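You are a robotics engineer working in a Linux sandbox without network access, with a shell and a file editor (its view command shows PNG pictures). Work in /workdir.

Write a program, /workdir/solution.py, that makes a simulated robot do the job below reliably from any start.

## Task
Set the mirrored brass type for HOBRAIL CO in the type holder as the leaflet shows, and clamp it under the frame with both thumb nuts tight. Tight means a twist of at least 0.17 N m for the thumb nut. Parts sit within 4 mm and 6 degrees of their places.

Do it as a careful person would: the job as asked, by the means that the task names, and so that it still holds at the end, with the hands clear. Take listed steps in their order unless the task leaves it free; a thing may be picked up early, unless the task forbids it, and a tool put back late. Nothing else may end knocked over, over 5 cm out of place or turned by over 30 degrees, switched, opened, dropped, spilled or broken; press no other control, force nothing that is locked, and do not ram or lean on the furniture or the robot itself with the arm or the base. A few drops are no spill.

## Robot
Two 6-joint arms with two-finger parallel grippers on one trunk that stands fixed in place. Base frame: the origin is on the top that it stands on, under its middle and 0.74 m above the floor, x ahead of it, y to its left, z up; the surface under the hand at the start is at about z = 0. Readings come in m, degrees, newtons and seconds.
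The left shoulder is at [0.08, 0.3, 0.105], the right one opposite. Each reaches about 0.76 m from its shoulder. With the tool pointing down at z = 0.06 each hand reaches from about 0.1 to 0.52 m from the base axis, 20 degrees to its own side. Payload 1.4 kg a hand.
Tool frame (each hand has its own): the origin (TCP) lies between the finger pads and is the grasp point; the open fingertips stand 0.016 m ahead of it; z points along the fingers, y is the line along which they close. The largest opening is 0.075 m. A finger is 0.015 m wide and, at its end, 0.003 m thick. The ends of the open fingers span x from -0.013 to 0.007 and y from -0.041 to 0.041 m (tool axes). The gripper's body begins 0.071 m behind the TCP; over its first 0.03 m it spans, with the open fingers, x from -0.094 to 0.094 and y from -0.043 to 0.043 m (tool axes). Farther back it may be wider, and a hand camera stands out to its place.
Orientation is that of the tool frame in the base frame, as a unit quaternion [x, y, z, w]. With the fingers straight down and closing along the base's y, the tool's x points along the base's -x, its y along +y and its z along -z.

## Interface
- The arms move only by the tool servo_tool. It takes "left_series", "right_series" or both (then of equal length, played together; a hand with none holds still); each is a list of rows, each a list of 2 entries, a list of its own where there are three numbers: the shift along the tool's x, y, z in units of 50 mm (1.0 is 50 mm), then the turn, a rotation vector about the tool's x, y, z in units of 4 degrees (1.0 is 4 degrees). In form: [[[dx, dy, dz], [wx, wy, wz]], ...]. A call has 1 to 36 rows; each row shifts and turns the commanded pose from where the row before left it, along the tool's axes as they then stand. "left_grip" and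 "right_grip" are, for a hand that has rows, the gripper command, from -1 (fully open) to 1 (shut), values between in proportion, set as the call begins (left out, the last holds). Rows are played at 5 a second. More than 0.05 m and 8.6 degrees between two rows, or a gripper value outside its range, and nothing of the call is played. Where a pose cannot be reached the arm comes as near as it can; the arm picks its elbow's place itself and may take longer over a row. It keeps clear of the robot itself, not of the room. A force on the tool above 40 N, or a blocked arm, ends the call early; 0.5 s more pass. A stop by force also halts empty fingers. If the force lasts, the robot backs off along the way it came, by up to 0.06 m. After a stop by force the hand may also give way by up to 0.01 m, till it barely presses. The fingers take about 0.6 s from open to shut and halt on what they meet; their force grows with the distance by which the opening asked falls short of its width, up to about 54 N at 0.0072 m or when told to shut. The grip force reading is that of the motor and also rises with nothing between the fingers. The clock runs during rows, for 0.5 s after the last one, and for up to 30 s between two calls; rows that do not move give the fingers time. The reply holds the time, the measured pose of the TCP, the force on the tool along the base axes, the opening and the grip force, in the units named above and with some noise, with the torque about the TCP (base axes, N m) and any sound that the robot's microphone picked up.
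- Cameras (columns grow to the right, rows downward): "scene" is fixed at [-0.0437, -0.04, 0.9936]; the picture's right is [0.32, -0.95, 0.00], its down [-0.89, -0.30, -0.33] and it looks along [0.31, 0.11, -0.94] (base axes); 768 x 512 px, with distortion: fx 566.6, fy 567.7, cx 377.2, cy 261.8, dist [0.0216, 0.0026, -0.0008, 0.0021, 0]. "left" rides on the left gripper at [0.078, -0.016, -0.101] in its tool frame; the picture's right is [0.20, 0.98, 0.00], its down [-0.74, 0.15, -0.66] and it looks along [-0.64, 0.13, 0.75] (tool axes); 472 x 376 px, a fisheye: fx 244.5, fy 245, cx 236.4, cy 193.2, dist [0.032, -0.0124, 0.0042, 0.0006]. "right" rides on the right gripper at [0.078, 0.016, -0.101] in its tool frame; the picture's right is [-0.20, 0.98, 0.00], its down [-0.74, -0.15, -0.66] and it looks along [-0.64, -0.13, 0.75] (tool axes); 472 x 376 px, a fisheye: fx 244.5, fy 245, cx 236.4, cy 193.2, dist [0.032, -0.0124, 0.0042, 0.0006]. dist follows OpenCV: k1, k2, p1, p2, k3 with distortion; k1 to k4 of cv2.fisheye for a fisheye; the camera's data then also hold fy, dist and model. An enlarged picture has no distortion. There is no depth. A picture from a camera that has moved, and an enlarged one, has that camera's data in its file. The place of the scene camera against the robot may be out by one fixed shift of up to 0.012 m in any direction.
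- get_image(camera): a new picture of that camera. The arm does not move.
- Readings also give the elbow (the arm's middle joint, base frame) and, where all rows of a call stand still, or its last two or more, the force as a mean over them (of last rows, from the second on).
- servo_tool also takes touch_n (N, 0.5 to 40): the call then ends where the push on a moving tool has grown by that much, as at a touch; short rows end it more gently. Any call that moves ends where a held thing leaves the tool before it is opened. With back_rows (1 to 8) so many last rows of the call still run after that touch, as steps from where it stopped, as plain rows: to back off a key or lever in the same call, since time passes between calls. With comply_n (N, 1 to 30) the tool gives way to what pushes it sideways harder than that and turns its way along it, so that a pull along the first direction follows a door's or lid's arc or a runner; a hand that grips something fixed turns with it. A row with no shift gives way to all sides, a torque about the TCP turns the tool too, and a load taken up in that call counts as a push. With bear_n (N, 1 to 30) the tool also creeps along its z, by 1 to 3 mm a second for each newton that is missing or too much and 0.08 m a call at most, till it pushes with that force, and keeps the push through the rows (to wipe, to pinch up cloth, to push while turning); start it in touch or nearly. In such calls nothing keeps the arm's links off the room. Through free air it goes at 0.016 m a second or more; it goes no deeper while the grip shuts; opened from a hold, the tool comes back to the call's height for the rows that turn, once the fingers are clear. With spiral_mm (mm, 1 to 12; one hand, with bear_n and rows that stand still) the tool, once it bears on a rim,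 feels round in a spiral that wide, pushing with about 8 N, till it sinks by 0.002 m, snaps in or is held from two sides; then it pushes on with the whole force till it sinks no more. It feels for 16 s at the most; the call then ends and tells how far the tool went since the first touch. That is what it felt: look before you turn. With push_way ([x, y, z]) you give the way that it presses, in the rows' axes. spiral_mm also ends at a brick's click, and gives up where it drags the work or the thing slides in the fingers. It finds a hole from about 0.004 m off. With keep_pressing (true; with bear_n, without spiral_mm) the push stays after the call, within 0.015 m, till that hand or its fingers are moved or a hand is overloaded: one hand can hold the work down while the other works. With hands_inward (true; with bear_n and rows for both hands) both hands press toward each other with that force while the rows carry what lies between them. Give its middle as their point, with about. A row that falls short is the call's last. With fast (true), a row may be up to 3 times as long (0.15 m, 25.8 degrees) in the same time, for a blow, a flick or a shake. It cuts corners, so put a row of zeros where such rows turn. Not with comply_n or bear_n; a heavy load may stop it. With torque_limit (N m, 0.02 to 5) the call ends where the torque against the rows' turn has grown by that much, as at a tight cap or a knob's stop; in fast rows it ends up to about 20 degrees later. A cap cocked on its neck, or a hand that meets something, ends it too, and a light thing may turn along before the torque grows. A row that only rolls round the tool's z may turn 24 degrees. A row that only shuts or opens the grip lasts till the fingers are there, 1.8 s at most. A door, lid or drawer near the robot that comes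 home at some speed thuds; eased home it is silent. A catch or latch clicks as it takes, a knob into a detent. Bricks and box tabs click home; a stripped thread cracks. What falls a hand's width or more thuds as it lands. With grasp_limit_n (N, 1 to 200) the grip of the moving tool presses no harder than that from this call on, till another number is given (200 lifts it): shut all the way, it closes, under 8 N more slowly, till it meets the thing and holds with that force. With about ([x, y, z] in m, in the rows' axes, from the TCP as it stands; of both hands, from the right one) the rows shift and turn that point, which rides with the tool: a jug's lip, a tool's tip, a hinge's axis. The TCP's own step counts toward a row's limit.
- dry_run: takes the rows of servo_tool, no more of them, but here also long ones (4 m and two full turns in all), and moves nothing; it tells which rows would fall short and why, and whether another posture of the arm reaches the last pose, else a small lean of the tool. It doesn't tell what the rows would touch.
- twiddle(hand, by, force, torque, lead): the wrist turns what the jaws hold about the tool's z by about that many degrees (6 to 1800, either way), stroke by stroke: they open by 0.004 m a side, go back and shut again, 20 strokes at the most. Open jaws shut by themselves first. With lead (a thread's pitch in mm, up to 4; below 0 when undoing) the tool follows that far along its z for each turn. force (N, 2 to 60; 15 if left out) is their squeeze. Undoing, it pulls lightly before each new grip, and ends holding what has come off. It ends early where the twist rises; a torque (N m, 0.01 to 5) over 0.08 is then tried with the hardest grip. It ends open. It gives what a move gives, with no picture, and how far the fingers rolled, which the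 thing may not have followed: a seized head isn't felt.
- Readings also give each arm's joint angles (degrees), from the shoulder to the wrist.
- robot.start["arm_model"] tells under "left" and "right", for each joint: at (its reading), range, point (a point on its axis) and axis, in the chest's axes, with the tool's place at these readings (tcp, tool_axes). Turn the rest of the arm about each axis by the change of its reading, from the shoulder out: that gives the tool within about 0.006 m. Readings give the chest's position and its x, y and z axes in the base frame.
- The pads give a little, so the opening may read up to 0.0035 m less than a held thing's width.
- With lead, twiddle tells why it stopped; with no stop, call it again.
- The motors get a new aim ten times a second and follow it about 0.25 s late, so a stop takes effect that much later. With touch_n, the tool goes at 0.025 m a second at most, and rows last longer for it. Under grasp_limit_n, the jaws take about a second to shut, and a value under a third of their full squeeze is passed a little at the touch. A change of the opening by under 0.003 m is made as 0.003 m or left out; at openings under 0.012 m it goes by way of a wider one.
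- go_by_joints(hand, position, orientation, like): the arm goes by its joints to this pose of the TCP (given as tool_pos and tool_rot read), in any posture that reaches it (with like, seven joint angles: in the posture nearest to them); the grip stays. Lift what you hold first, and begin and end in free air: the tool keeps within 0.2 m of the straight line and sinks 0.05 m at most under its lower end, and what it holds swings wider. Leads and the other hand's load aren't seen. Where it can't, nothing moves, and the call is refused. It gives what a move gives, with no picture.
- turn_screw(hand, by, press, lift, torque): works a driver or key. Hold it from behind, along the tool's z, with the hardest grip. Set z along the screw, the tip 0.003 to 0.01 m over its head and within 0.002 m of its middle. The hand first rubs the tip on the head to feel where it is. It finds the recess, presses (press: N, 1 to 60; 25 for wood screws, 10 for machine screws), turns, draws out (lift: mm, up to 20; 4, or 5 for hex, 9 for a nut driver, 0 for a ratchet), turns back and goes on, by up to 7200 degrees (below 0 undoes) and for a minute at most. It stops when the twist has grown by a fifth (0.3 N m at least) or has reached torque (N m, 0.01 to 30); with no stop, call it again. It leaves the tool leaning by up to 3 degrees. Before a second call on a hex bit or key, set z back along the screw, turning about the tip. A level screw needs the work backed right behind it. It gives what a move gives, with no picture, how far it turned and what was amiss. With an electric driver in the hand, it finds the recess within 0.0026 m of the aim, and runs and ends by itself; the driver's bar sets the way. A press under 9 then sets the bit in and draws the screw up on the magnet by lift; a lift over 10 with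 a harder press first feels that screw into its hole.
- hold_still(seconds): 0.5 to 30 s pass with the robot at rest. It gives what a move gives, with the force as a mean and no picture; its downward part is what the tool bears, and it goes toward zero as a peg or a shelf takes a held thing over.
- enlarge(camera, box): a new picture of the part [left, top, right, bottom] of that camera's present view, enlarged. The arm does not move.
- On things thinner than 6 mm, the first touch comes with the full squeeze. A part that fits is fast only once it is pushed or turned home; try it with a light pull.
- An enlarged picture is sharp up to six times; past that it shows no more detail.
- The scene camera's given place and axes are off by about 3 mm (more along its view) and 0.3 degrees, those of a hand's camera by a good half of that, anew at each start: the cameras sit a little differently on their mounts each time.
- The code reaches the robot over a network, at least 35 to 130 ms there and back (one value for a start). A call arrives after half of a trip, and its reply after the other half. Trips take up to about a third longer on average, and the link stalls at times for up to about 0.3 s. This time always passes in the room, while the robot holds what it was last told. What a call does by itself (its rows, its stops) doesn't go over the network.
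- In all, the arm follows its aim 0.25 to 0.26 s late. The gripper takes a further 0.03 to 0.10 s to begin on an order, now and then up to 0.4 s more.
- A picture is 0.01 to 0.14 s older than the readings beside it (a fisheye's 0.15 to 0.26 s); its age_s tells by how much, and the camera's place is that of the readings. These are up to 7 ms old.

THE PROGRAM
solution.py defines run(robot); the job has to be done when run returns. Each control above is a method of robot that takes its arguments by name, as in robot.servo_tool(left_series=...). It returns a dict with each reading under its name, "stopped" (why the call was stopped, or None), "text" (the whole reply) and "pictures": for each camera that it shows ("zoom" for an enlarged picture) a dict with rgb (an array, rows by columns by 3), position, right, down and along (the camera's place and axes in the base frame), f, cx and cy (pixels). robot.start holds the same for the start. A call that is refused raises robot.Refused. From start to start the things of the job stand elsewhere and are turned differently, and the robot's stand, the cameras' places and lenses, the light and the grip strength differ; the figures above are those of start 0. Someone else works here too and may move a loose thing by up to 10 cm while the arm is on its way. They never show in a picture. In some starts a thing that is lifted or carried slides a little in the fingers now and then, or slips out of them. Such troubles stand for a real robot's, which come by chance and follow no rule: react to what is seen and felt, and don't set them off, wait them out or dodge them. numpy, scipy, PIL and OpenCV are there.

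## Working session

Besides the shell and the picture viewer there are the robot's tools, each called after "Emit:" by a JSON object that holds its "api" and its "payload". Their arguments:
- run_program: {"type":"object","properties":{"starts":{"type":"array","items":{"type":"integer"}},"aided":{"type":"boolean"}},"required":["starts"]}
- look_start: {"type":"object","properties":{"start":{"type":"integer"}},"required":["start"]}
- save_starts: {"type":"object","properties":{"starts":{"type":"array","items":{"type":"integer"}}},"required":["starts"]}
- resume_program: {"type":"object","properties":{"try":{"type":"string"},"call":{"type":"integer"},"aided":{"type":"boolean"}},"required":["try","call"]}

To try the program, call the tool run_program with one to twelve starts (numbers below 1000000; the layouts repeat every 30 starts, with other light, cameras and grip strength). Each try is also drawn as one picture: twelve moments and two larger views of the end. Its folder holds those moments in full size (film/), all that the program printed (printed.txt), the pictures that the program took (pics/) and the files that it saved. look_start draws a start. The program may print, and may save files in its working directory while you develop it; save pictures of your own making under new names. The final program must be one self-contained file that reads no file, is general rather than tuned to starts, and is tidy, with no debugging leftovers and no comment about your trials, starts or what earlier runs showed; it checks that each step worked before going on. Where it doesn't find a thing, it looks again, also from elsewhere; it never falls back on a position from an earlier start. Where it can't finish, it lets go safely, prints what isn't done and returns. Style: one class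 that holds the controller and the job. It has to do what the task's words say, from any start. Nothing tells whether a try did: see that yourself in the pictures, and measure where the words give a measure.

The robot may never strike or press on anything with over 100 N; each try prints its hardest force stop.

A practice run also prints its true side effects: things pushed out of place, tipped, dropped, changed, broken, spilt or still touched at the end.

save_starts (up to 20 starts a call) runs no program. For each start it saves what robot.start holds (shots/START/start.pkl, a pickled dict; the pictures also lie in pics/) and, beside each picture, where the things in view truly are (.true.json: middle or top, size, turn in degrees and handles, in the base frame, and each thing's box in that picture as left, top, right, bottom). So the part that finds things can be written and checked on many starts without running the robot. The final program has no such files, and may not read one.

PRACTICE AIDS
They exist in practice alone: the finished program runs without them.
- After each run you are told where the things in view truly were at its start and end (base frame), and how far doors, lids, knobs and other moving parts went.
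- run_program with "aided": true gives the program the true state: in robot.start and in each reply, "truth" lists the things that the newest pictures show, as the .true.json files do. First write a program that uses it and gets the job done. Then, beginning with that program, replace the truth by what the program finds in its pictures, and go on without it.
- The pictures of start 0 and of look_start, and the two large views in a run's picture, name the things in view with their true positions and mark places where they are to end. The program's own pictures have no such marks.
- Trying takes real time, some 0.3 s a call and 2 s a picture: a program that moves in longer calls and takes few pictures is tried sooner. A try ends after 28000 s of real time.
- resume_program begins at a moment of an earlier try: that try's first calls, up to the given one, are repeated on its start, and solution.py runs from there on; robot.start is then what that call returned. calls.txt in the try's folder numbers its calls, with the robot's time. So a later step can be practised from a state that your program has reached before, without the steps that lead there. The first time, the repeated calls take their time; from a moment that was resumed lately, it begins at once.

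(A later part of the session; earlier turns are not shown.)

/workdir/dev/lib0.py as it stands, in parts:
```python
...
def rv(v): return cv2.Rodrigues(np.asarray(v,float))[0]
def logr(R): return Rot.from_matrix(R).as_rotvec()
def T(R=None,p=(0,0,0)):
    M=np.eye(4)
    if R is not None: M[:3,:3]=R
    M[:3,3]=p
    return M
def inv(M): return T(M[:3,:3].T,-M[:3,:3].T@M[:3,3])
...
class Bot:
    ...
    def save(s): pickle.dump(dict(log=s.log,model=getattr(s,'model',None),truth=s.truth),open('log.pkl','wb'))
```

View /workdir/dev/a.png

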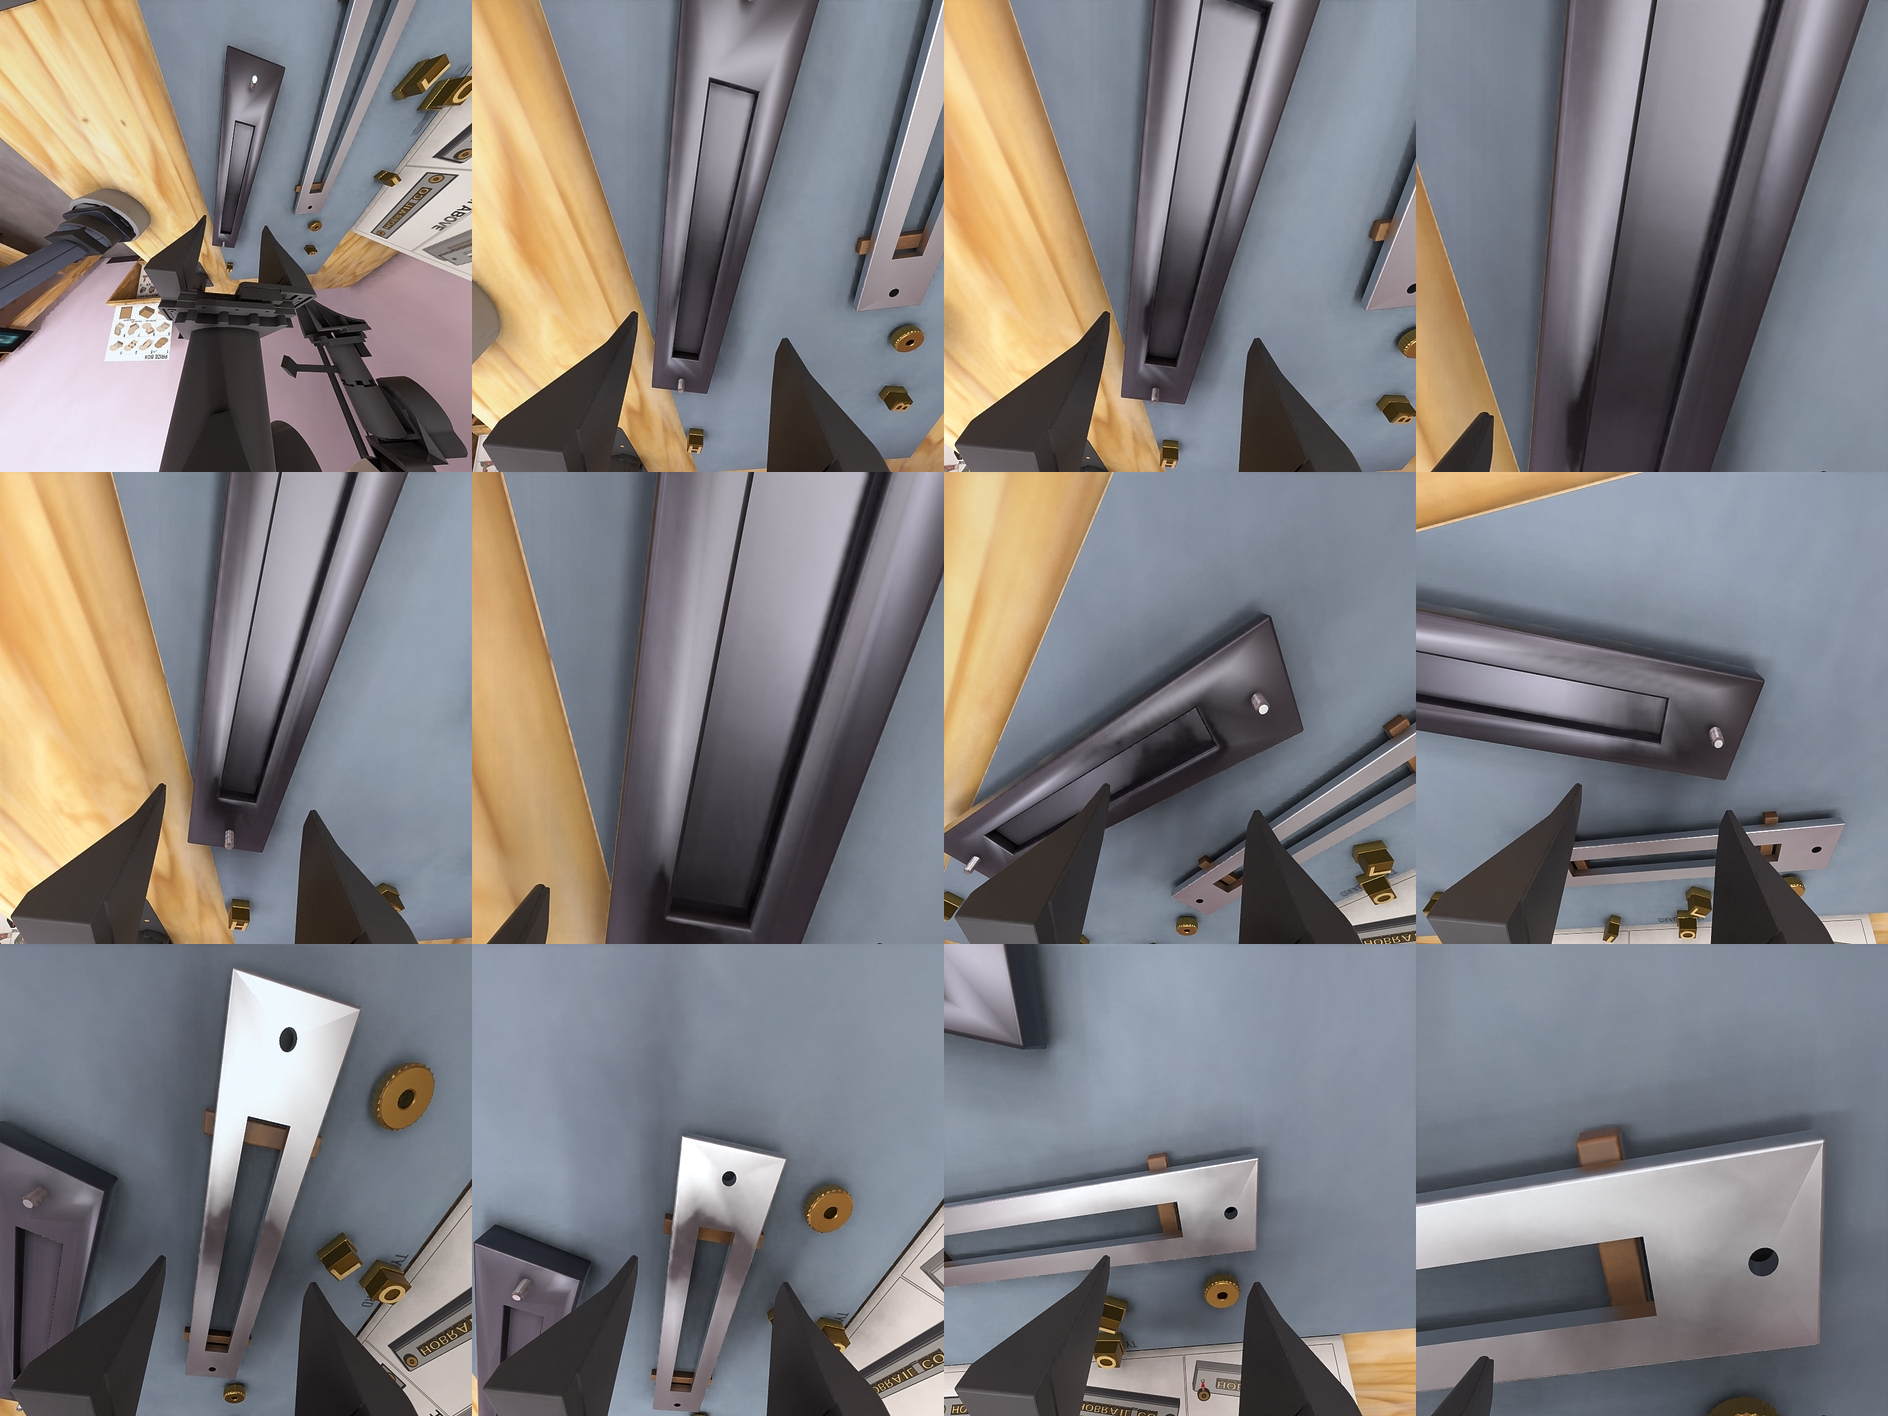

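```bash
cd /workdir; cat > dev/geo0.py <<'EOF'
import sys; sys.path.insert(0,'/workdir/dev')
from lib0 import *
import json
from PIL import Image
def campose(p): 
    u,_,vt=np.linalg.svd(np.array([p['right'],p['down'],p['along']]).T)
    return T(u@vt,p['position'])
def loadpic(f):
    p=json.load(open(f+'.json')); p['rgb']=np.array(Image.open(f+'.png').convert('RGB')); return p
def proj(p,Xc): return Xc[:,:2]/Xc[:,2:3]*p['f']+[p['cx'],p['cy']]
def app(M,X): return X@M[:3,:3].T+M[:3,3]
def rect(lx,ly,z,cx=0):
    c=np.array([[cx-lx/2,-ly/2,z],[cx+lx/2,-ly/2,z],[cx+lx/2,ly/2,z],[cx-lx/2,ly/2,z]])
    return [(c[i],c[(i+1)%4]) for i in range(4)]
def circ(cx,cy,z,r,n=12):
    a=np.arange(n+1)*2*np.pi/n; r=r/np.cos(np.pi/n); c=np.c_[cx+r*np.cos(a),cy+r*np.sin(a),np.full(n+1,z)]
    return [(c[i],c[i+1]) for i in range(n)]
def draw(p,M,segs,s=2,col=(255,0,0),im=None):
    if im is None: im=cv2.resize(p['rgb'],None,fx=s,fy=s,interpolation=cv2.INTER_CUBIC)
    for a,b in segs:
        X=app(M,np.linspace(a,b,max(2,int(np.linalg.norm(np.array(a)-b)/0.0015))))
        X=X[X[:,2]>0.01]
        for u in (proj(p,X)+0.5)*s-0.5:
            if abs(u).max()<5000: cv2.circle(im,(int(round(u[0])),int(round(u[1]))),1,col,-1)
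    return im
EOF
python3 - <<'EOF'
import sys; sys.path.insert(0,'/workdir/dev')
from geo0 import *
H=T(rv([0,0,np.radians(-108)]),[0.238,0.018,0.012]); F=T(rv([0,0,np.radians(-90)]),[0.38,0.09,0.02])
hs=rect(.261,.056,0)+rect(.261,.056,.016)+rect(.173,.023,.016)+rect(.173,.023,.009)+circ(.1125,0,.036,.003)+circ(-.1125,0,.036,.003)
fs=rect(.257,.05,.008)+rect(.173,.02,.008)+circ(.1125,0,.008,.0035)+circ(-.1125,0,.008,.0035)
L=pickle.load(open('runs/006_start1/log.pkl','rb'))['log']
ims=[]
for p in [loadpic('runs/004_start1/pics/007_zoom'),L[4],L[16],L[22]]:
    C=inv(campose(p)); im=draw(p,C@H,hs); im=draw(p,C@F,fs,im=im,col=(0,255,0)); 
    if im.shape[1]>944: im=im[40:984,350:1294]
    ims.append(im)
Image.fromarray(np.vstack([np.hstack(ims[:2]),np.hstack(ims[2:])])).save('dev/a.png')
EOF
```

```text
(no output)
```

View /workdir/dev/a.png

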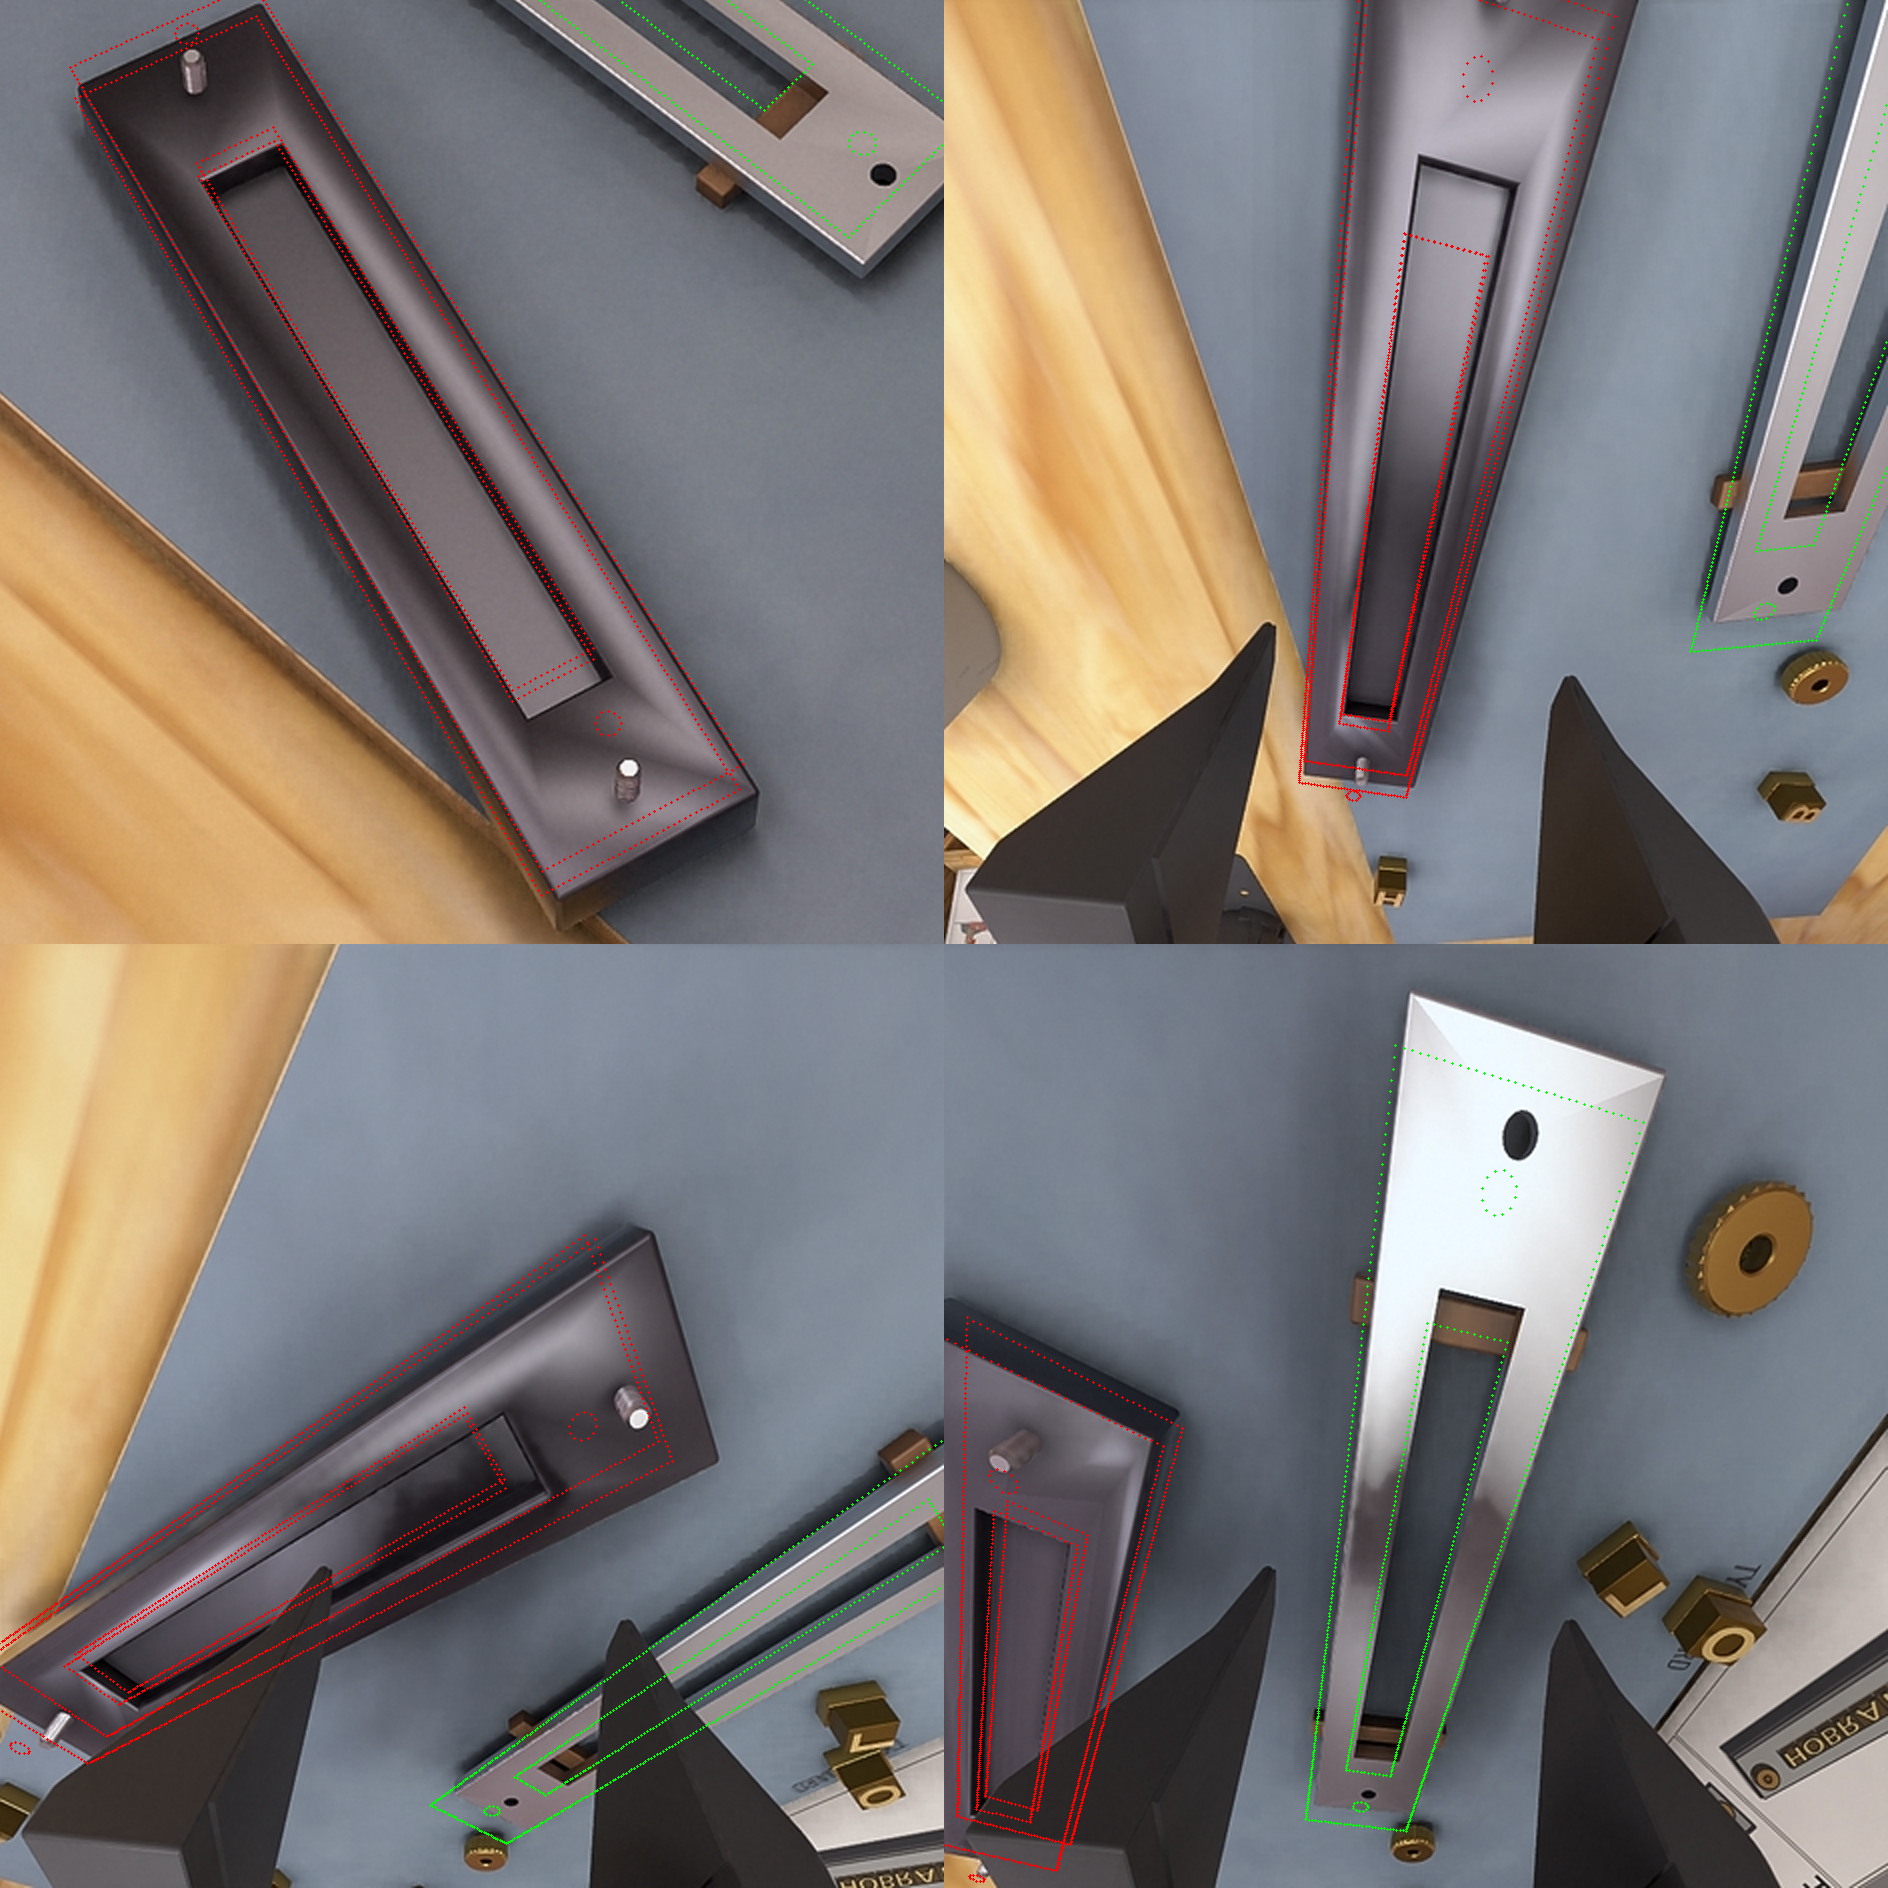

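```bash
cd /workdir; cat > dev/vis.py <<'EOF'
import sys; sys.path.insert(0,'/workdir/dev')
from geo0 import *
from scipy.ndimage import gaussian_filter1d, maximum_filter1d
MM=1e-3
def prep(p):
    p['log']=cv2.GaussianBlur(np.log(p['rgb'].astype(np.float32)+25),(0,0),0.6); p['C']=campose(p); return p
def seg_pts(segs,step):
    X=[];D=[];I=[]
    for k,(a,b) in enumerate(segs):
        a=np.array(a,float);b=np.array(b,float);L=np.linalg.norm(b-a);n=max(1,int(round(L/step)))
        X.append(a+np.outer((np.arange(n)+.5)/n,b-a));D.append(np.tile((b-a)/n,(n,1)));I+=[k]*n
    return np.vstack(X),np.vstack(D),np.array(I)
def hidden(X,eye,boxes,eps=0.00015):
    h=np.zeros(len(X),bool); d=eye-X; d=np.where(abs(d)<1e-9,1e-9,d)
    for lo,hi in boxes:
        t0=(np.array(lo)+eps-X)/d;t1=(np.array(hi)-eps-X)/d
        a=np.minimum(t0,t1).max(1);b=np.maximum(t0,t1).min(1)
        h|=(a<b)&(b>0)&(a<1)
    return h
def boxb(lx,ly,z0,z1,cx=0,cy=0): return ((cx-lx/2,cy-ly/2,z0),(cx+lx/2,cy+ly/2,z1))
def ring(L,W,l,w,z0,z1):
    return [((-L/2,-W/2,z0),(L/2,-w/2,z1)),((-L/2,w/2,z0),(L/2,W/2,z1)),((-L/2,-W/2,z0),(-l/2,W/2,z1)),((l/2,-W/2,z0),(L/2,W/2,z1))]
def responses(p,u,t,R,g0=0.05):
    ln=np.linalg.norm(t,axis=1,keepdims=True); tt=t/np.maximum(ln,1e-6); n=np.c_[-tt[:,1],tt[:,0]]
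    k=np.arange(-R-1,R+2); j=np.linspace(-.4,.4,5)
    g=u[:,None,None]+n[:,None,None]*k[None,None,:,None]+(tt*np.clip(ln,2,20))[:,None,None]*j[None,:,None,None]
    g=g.reshape(len(u),-1,2).astype(np.float32)
    P=cv2.remap(p['log'],g[...,0].copy(),g[...,1].copy(),cv2.INTER_LINEAR,borderMode=cv2.BORDER_REPLICATE).reshape(len(u),5,-1,3).mean(1)
    G=np.sqrt(((P[:,2:]-P[:,:-2])**2).mean(2))
    return n,G
def jac(p,Xc,n,piv):
    f=p['f'];z=Xc[:,2]
    g=np.c_[n[:,0]*f/z,n[:,1]*f/z,-(n[:,0]*Xc[:,0]+n[:,1]*Xc[:,1])*f/z**2]
    return np.c_[g,np.cross(Xc-piv,g)]
def peaks(G,g0=0.05):
    a,b,c=G[:,:-2],G[:,1:-1],G[:,2:]
    pk=(b>a)&(b>=c); off=0.5*(a-c)/np.minimum(a-2*b+c,-1e-6)
    R=(G.shape[1]-1)//2
    return np.arange(-R+1,R)+np.clip(off,-.5,.5), pk*b*b/(b*b+g0*g0)
def fingermask(p,u,hand,width):
    return np.zeros(len(u),bool)
def fit(p,X,D,vis,M,cov,piv,stages=(12,5,2),rng=np.random.default_rng(0)):
    """M: object->camera. cov 6x6 in camera axes about piv (camera coords)."""
    Hh,Ww=p['rgb'].shape[:2]; tot=np.zeros(6); info=np.linalg.inv(cov); C=cov.copy()
    def step(M,d): R=rv(d[3:]); return T(R,piv-R@piv+d[:3])@M
    def look(M,R):
        Xc=app(M,X); ok=(Xc[:,2]>0.02)&vis(inv(M)[:3,3]); u=proj(p,np.where(ok[:,None],Xc,1))
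        ok&=(u>3).all(1)&(u[:,0]<Ww-4)&(u[:,1]<Hh-4)
        if 'mask' in p: ok[ok]&=~p['mask'][u[ok,1].astype(int),u[ok,0].astype(int)]
        Xc=Xc[ok];u=u[ok]; t=proj(p,Xc+D[ok]@M[:3,:3].T)-u
        n,G=responses(p,u,t,R); d,s=peaks(G)
        return jac(p,Xc,n,piv),d,s,ok,u,n
    for sig in stages:
        R=int(sig*5)+3; Jm,d,s,ok,_,_=look(M,R)
        S=gaussian_filter1d(s,sig,axis=1)*sig*2.5; S=np.minimum(S,1)*0.7+0.3*gaussian_filter1d(maximum_filter1d(s,int(sig)+1,axis=1),sig/2,axis=1)
        S=np.pad(S,((0,0),(1,1)),constant_values=np.mean(S)); mu=np.zeros(6)
        for it in range(6):
            Z=mu+rng.standard_normal((1500,6))@np.linalg.cholesky(C).T; Z[0]=mu
            k=np.clip(np.rint(Z@Jm.T).astype(int)+R,0,2*R)
            sc=S[np.arange(len(S)),k].mean(1)*60-0.5*np.einsum('ij,jk,ik->i',Z+tot,info,Z+tot)*0.3
            best=Z[np.argsort(-sc)[:40]]; mu=best[:10].mean(0); C=0.7*np.cov(best.T)+0.3*C
        M=step(M,mu);tot+=mu
        C=np.linalg.inv(info+Jm.T@Jm/len(Jm)/(sig*0.8)**2*6)
    for sig in (2,1.5,1.2,1,1,.8):
        Jm,d,s,ok,u,n=look(M,7); w=s*np.exp(-d*d/2/sig**2); W=w.sum(1); r=(w*d).sum(1)/(W+1e-9); W=W/(W+.15)
        A=info+(Jm.T*W)@Jm; dl=np.linalg.solve(A,(Jm.T*W)@r-info@tot); M=step(M,dl);tot+=dl
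    return M,W.mean(),dict(ok=ok,r=r,W=W,u=u,n=n,A=A)
EOF
cat > dev/fit1.py <<'EOF'
from vis import *
from scipy.optimize import least_squares
np.set_printoptions(precision=2,suppress=True,linewidth=200)
H=T(rv([0,0,np.radians(-108)]),[0.238,0.018,0.012]); F=T(rv([0,0,np.radians(-90)]),[0.38,0.09,0.02])
def holder(g):
    L,W,h,l,w,dp,sx,sz,sr,o=g
    segs=rect(L,W,0)+rect(L,W,h)+rect(l,w,h,o)+rect(l,w,h-dp,o)+circ(sx,0,sz,sr)+circ(-sx,0,sz,sr)
    return segs,ring(L,W,l,w,0,h)+[boxb(L,W,0,h-dp)]
def frame(g):
    L,W,h,l,w,sx,sr=g
    return rect(L,W,0)+rect(L,W,h)+rect(l,w,h)+rect(l,w,0)+circ(sx,0,h,sr)+circ(-sx,0,h,sr),ring(L,W,l,w,0,h)
gh=np.array([261,56,18,173,23,8,112.5,36,3,0.])*MM; gf=np.array([257,50,8,173,20,112.5,3.5])*MM
def both(gh,gf):
    out=[]
    for (s,b),P in((holder(gh),H),(frame(gf),F)):
        X,D,I=seg_pts(s,0.005); out.append((X,D,b,P))
    X=np.vstack([app(P,X) for X,D,b,P in out]);D=np.vstack([D@P[:3,:3].T for X,D,b,P in out])
    return X,D,lambda e:np.concatenate([~hidden(x,app(inv(P),e),b) for x,_,b,P in out])
if __name__=='__main__':
    L=pickle.load(open('runs/006_start1/log.pkl','rb'))['log']
    X,D,vis=both(gh,gf); ims=[]
    for i in range(1,33,3):
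        p=prep(L[i]); C=p['C']; st=p['state']; tool=T(Rot.from_quat(st['left_tool_rot']).as_matrix(),st['left_tool_pos'])
        piv=app(inv(C),tool[:3,3])
        M,sc,o=fit(p,X,D,vis,inv(C),np.diag([.006]*3+[.04]*3)**2,piv)
        true=inv(M)@inv(C)@tool
        print(i,round(sc,2),'pos',(true[:3,3]-tool[:3,3])*1000,'rot',np.degrees(logr(true[:3,:3]@tool[:3,:3].T)),'rot tool',np.degrees(logr(tool[:3,:3].T@true[:3,:3])),st['left_joint angles'])
        im=p['rgb'].copy()
        for u in o['u']: cv2.circle(im,tuple(np.rint(u).astype(int).tolist()),1,(255,0,0),-1)
        ims.append(im)
    ims.append(ims[0])
    Image.fromarray(np.vstack([np.hstack(ims[k:k+4]) for k in (0,4,8)])).save('dev/a.png')
EOF
cd /workdir; time PYTHONPATH=dev python3 dev/fit1.py
```

```text
Traceback (most recent call last):
  File "/workdir/dev/fit1.py", line 1, in <module>
    from vis import *
  File "/workdir/dev/vis.py", line 2, in <module>
    from geo0 import *
  File "/workdir/dev/geo0.py", line 2, in <module>
    from lib0 import *
  File "/workdir/dev/lib0.py", line 1, in <module>
    import numpy as np, pickle, cv2
ModuleNotFoundError: No module named 'cv2'

real	0m0.072s
user	0m0.096s
sys	0m0.011s
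```

View /workdir/dev/a.png

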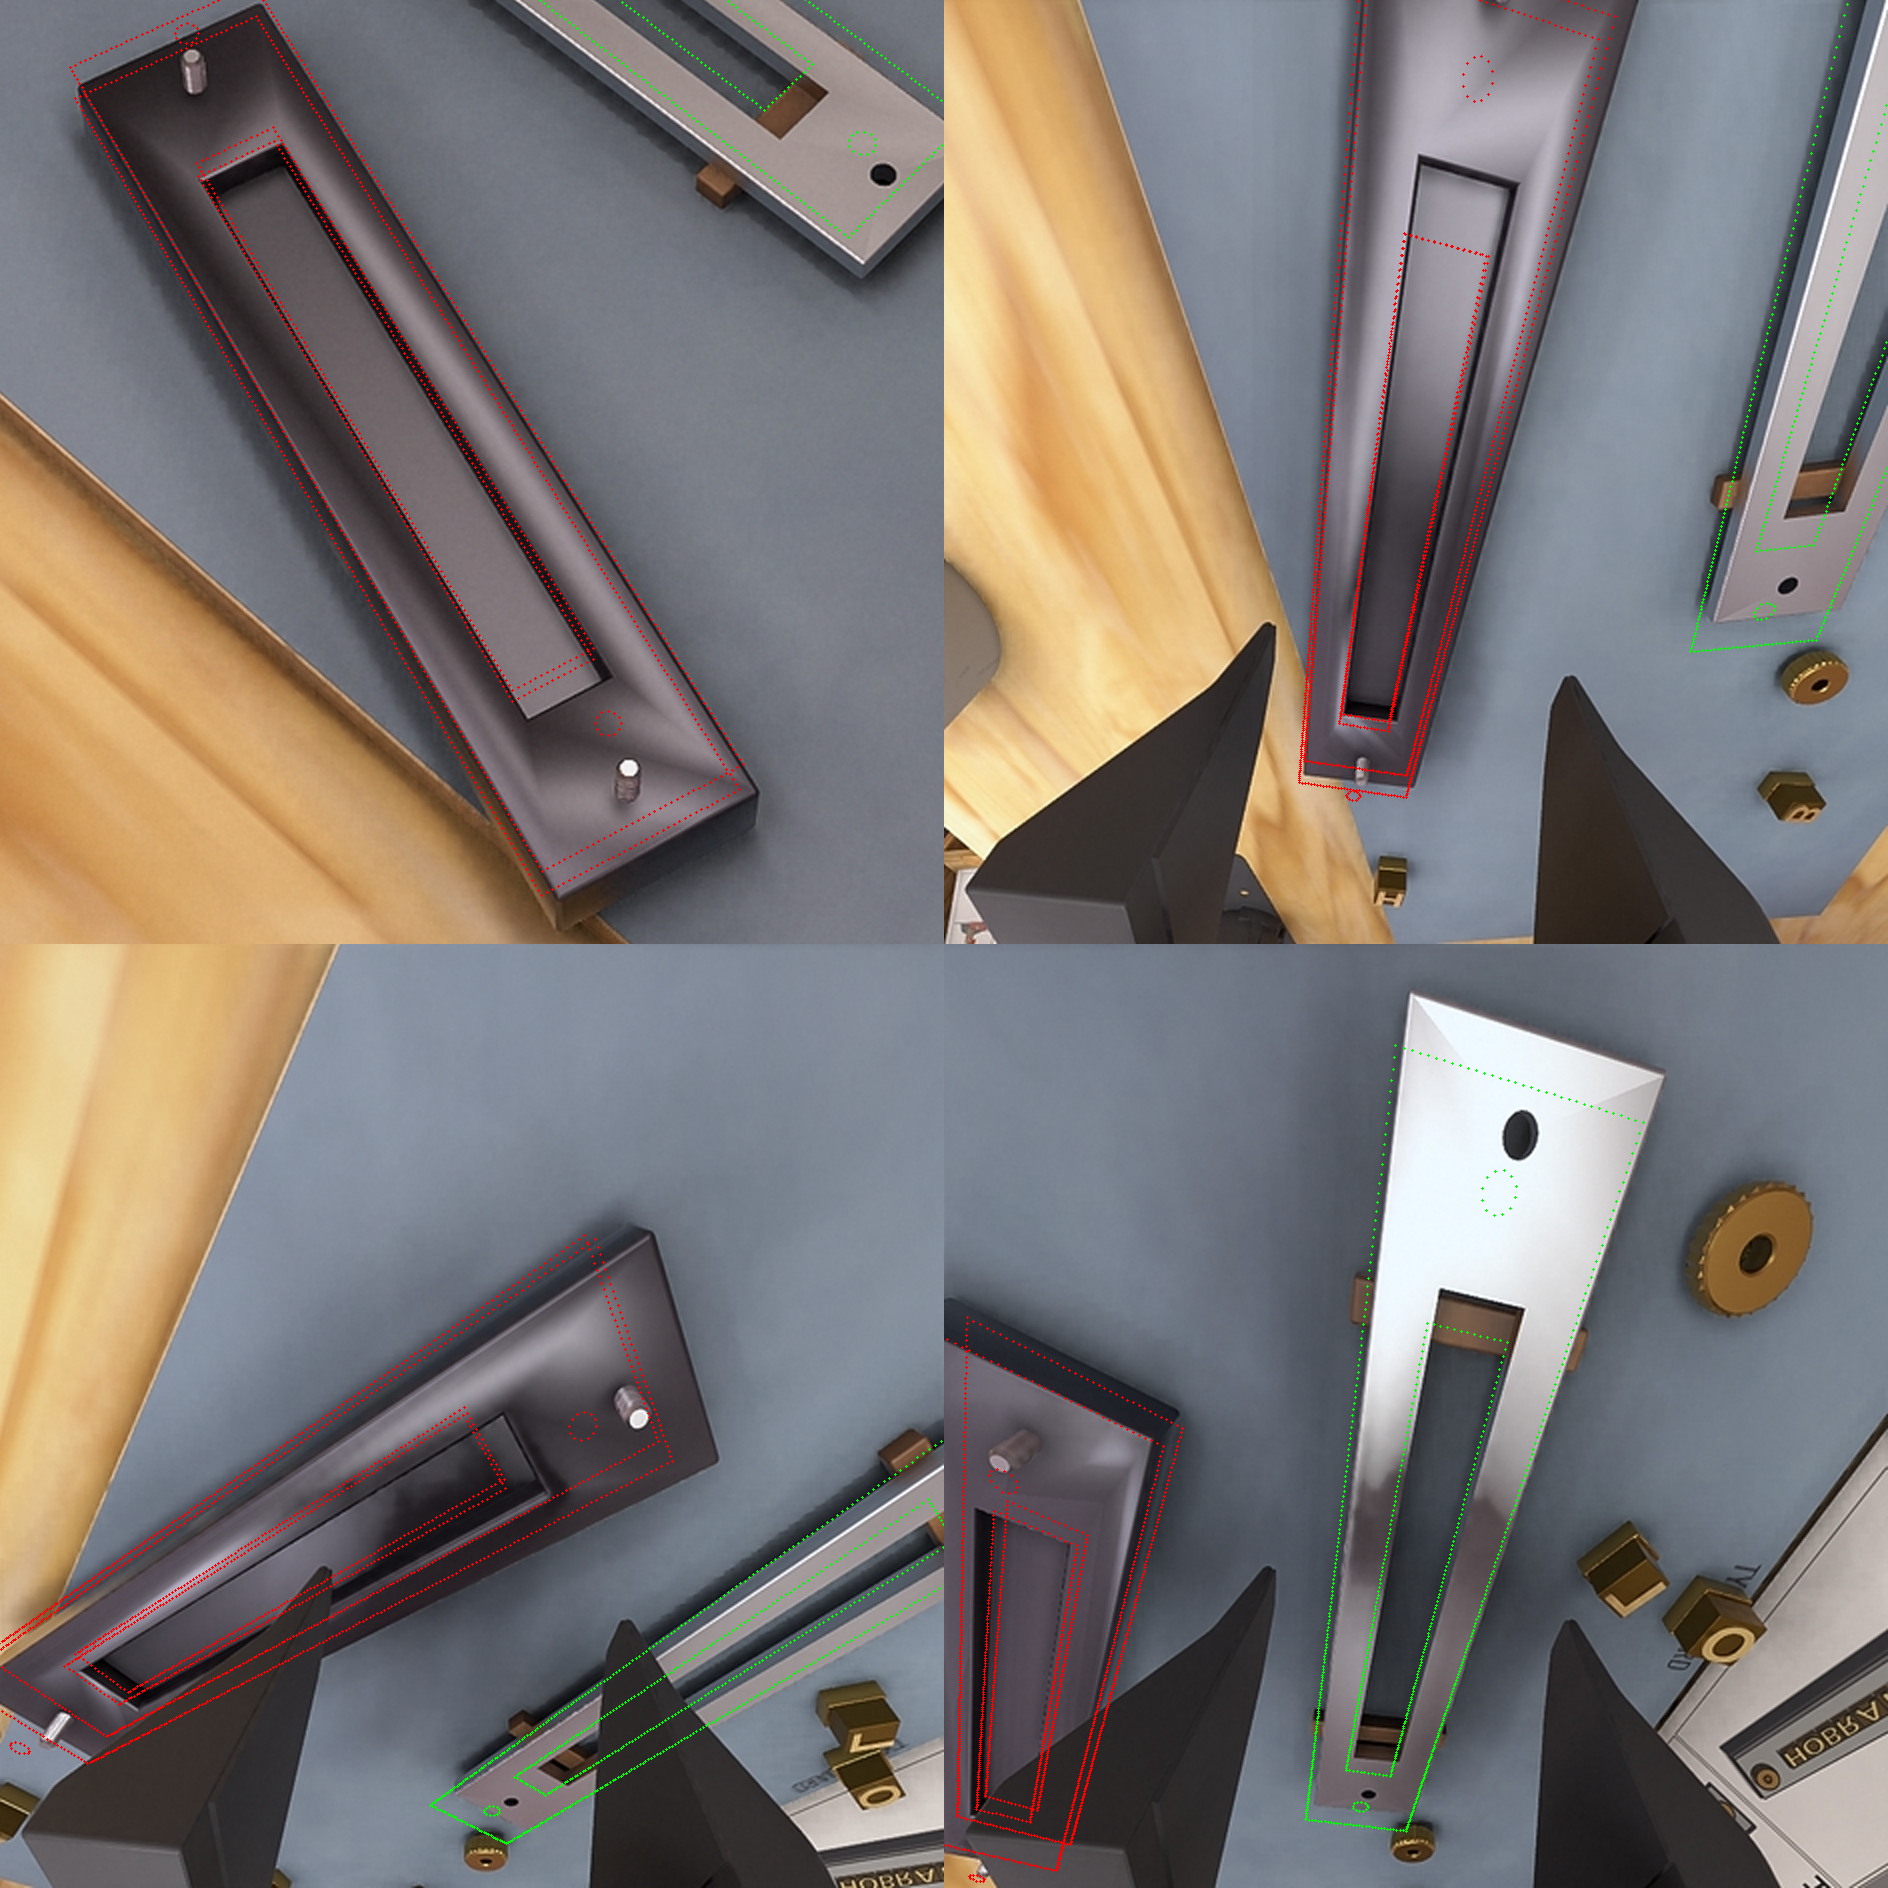

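```bash
cd /workdir; echo $PYTHONPATH; time python3 dev/fit1.py && python3 -c "
from PIL import Image
i=Image.open('dev/a.png'); i.resize((1416,1062)).save('dev/a.png')"
```

```text
1 0.77 pos [-6.92 -3.49 -0.98] rot [-1.77 -2.82  0.06] rot tool [-1.54 -2.95 -0.06] [35.6, 11.2, 0.0, 93.6, 75.3, 90.0, -24.2]
4 0.8 pos [-8.58 -8.88 -5.81] rot [-1.79 -1.93  0.04] rot tool [-2.4  -1.08 -0.05] [61.4, 21.3, 0.0, 80.3, 78.7, 90.0, -47.0]
7 0.79 pos [-8.07 -7.2  -7.05] rot [-2.46 -2.26  0.03] rot tool [-2.9  -1.66 -0.04] [64.2, 24.3, 0.0, 83.0, 72.7, 90.2, -43.7]
10 0.78 pos [-8.77 -8.19 -8.19] rot [-1.69 -2.68  0.28] rot tool [-3.07 -0.78 -0.29] [69.0, 31.4, 0.0, 74.7, 74.0, 90.1, -38.9]
13 0.79 pos [-7.56 -7.92 -2.88] rot [-1.45 -2.18  0.06] rot tool [-2.52 -0.69 -0.05] [54.4, 11.3, 0.0, 102.5, 66.2, 89.8, -53.8]
16 0.68 pos [-8.99 -7.16 -2.41] rot [-1.44 -2.47  0.15] rot tool [-1.41 -2.48 -0.15] [46.8, 18.8, 0.0, 93.0, 68.4, 89.9, -13.2]
19 0.67 pos [-8.83 -7.62 -0.55] rot [-1.79 -2.61 -0.23] rot tool [ 0.8  -3.06  0.23] [37.4, 18.4, 0.0, 93.2, 68.4, 90.0, 17.5]
22 0.58 pos [-4.85 -4.13 -1.02] rot [-2.05 -3.24 -0.32] rot tool [-3.24 -2.06  0.3 ] [34.9, 26.6, 0.0, 81.8, 71.5, 90.2, -55.0]
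25 0.58 pos [-4.25 -3.95  0.6 ] rot [-1.76 -3.96 -0.52] rot tool [-3.96 -1.74  0.52] [28.6, 21.3, 0.0, 92.0, 66.8, 90.0, -61.6]
28 0.79 pos [-4.45 -4.    1.77] rot [-1.46 -2.12 -0.47] rot tool [ 0.65 -2.49  0.47] [19.3, 30.2, 0.0, 78.7, 71.0, 89.9, -0.8]
31 0.68 pos [-2.92 -3.74 -1.21] rot [-2.29 -3.13 -0.31] rot tool [-2.94 -2.29  1.11] [38.0, 28.1, 0.0, 78.9, 63.8, 78.2, -51.0]
real	0m2.294s
user	0m3.262s
sys	0m0.132s
```

```bash
cd /workdir; cat > dev/ba.py <<'EOF'
from vis import *
from fit1 import holder,frame,H,F,gh,gf,both
from scipy.optimize import least_squares
np.set_printoptions(precision=2,suppress=True,linewidth=200)
def bundle(pics,Ms,model,g,free,step=0.004,iters=8,prior=None):
    """per-picture pose + shared geometry"""
    g=g.copy()
    for it in range(iters):
        segs,boxes=model(g); X,D,I=seg_pts(segs,step)
        A=np.array([s[0] for s in segs],float);B=np.array([s[1] for s in segs],float)
        fr=((X-A[I])*(B-A)[I]).sum(1)/((B-A)[I]**2).sum(1)
        dX=[]
        for k in free:
            g2=g.copy();g2[k]+=1e-5; s2=model(g2)[0];A2=np.array([s[0] for s in s2],float);B2=np.array([s[1] for s in s2],float)
            dX.append((A2[I]+(B2-A2)[I]*fr[:,None]-X)/1e-5)
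        nf=len(free); N=nf+6*len(pics); Hs=np.eye(N)*1e4; bs=np.zeros(N); sig=[2.5,2,2,1.5,1.5,1.2,1,1,1,1,1,1,1,1,1,1][it]; res=[[] for s in segs]
        for j,(p,M) in enumerate(zip(pics,Ms)):
            Xc=app(M,X); ok=(Xc[:,2]>.02)&~hidden(X,inv(M)[:3,3],boxes); u=proj(p,np.where(ok[:,None],Xc,1)); hh,ww=p['rgb'].shape[:2]
            ok&=(u>3).all(1)&(u[:,0]<ww-4)&(u[:,1]<hh-4)
            if ok.sum()<5: continue
            Xc=Xc[ok];u=u[ok];t=proj(p,Xc+D[ok]@M[:3,:3].T)-u
            n,G=responses(p,u,t,8);d,s=peaks(G); w=s*np.exp(-d*d/2/sig**2);W=w.sum(1);r=(w*d).sum(1)/(W+1e-9);W=W/(W+.15)
            Jp=jac(p,Xc,n,M[:3,3]); Jg=np.array([(Jp[:,:3]*(x[ok]@M[:3,:3].T)).sum(1) for x in dX]).T
            Jm=np.c_[Jg,Jp]; ix=np.r_[np.arange(nf),nf+6*j+np.arange(6)]
            Hs[np.ix_(ix,ix)]+=(Jm.T*W)@Jm; bs[ix]+=(Jm.T*W)@r
        dl=np.linalg.solve(Hs,bs); g[free]+=dl[:nf]
        for j in range(len(pics)):
            d=dl[nf+6*j:nf+6*j+6];R=rv(d[3:]);pv=Ms[j][:3,3]; Ms[j]=T(R,pv-R@pv+d[:3])@Ms[j]
    print(g/MM, 'sd',np.sqrt(np.diag(np.linalg.inv(Hs))[:nf])/MM)
    return g,Ms
if __name__=='__main__':
    L=pickle.load(open('runs/006_start1/log.pkl','rb'))['log']
    X,D,vis=both(gh,gf); pics=[];Ms=[]
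    for i in range(1,33,3):
        p=prep(L[i]); C=p['C']; st=p['state']; piv=app(inv(C),np.array(st['left_tool_pos']))
        M,sc,o=fit(p,X,D,vis,inv(C),np.diag([.006]*3+[.04]*3)**2,piv)
        for k in (-1,0): pics.append(prep(L[i+k]));Ms.append(M)
    for nm in('007','008'):
        p=prep(loadpic(f'runs/004_start1/pics/{nm}_zoom')); M,sc,o=fit(p,X,D,vis,inv(p['C']),np.diag([.008]*3+[.005]*3)**2,app(inv(p['C']),H[:3,3])); pics.append(p);Ms.append(M)
    sel=list(range(14))+[22]
    g,M2=bundle([pics[i] for i in sel],[Ms[i]@H for i in sel],holder,gh,[2,3,4,5,6,7,8,9],iters=14)
    sel2=[0,1,2,3,10,11,12,13,14,15,16,17,20,21,23]
    g2,M3=bundle([pics[i] for i in sel2],[Ms[i]@F for i in sel2],frame,gf,[2,3,4,5,6],iters=14)
    ims=[draw(pics[22],M2[-1],holder(g)[0])[40:984,350:1294],draw(pics[11],M2[11],holder(g)[0]),draw(pics[3],M2[3],holder(g)[0]),draw(pics[15],M3[9],frame(g2)[0])]
    Image.fromarray(np.vstack([np.hstack(ims[:2]),np.hstack(ims[2:])])).resize((1500,1500),Image.LANCZOS).save('dev/a.png')
EOF
python3 dev/ba.py
```

```text
[261.    56.    14.66 174.07  23.95  10.52 114.52  28.46   2.11   0.22] sd [0.31 0.19 0.05 0.16 0.1  0.36 0.05 0.1 ]
[257.    50.     7.2  174.39  20.83 114.94   3.39] sd [0.07 0.21 0.05 0.09 0.06]
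```

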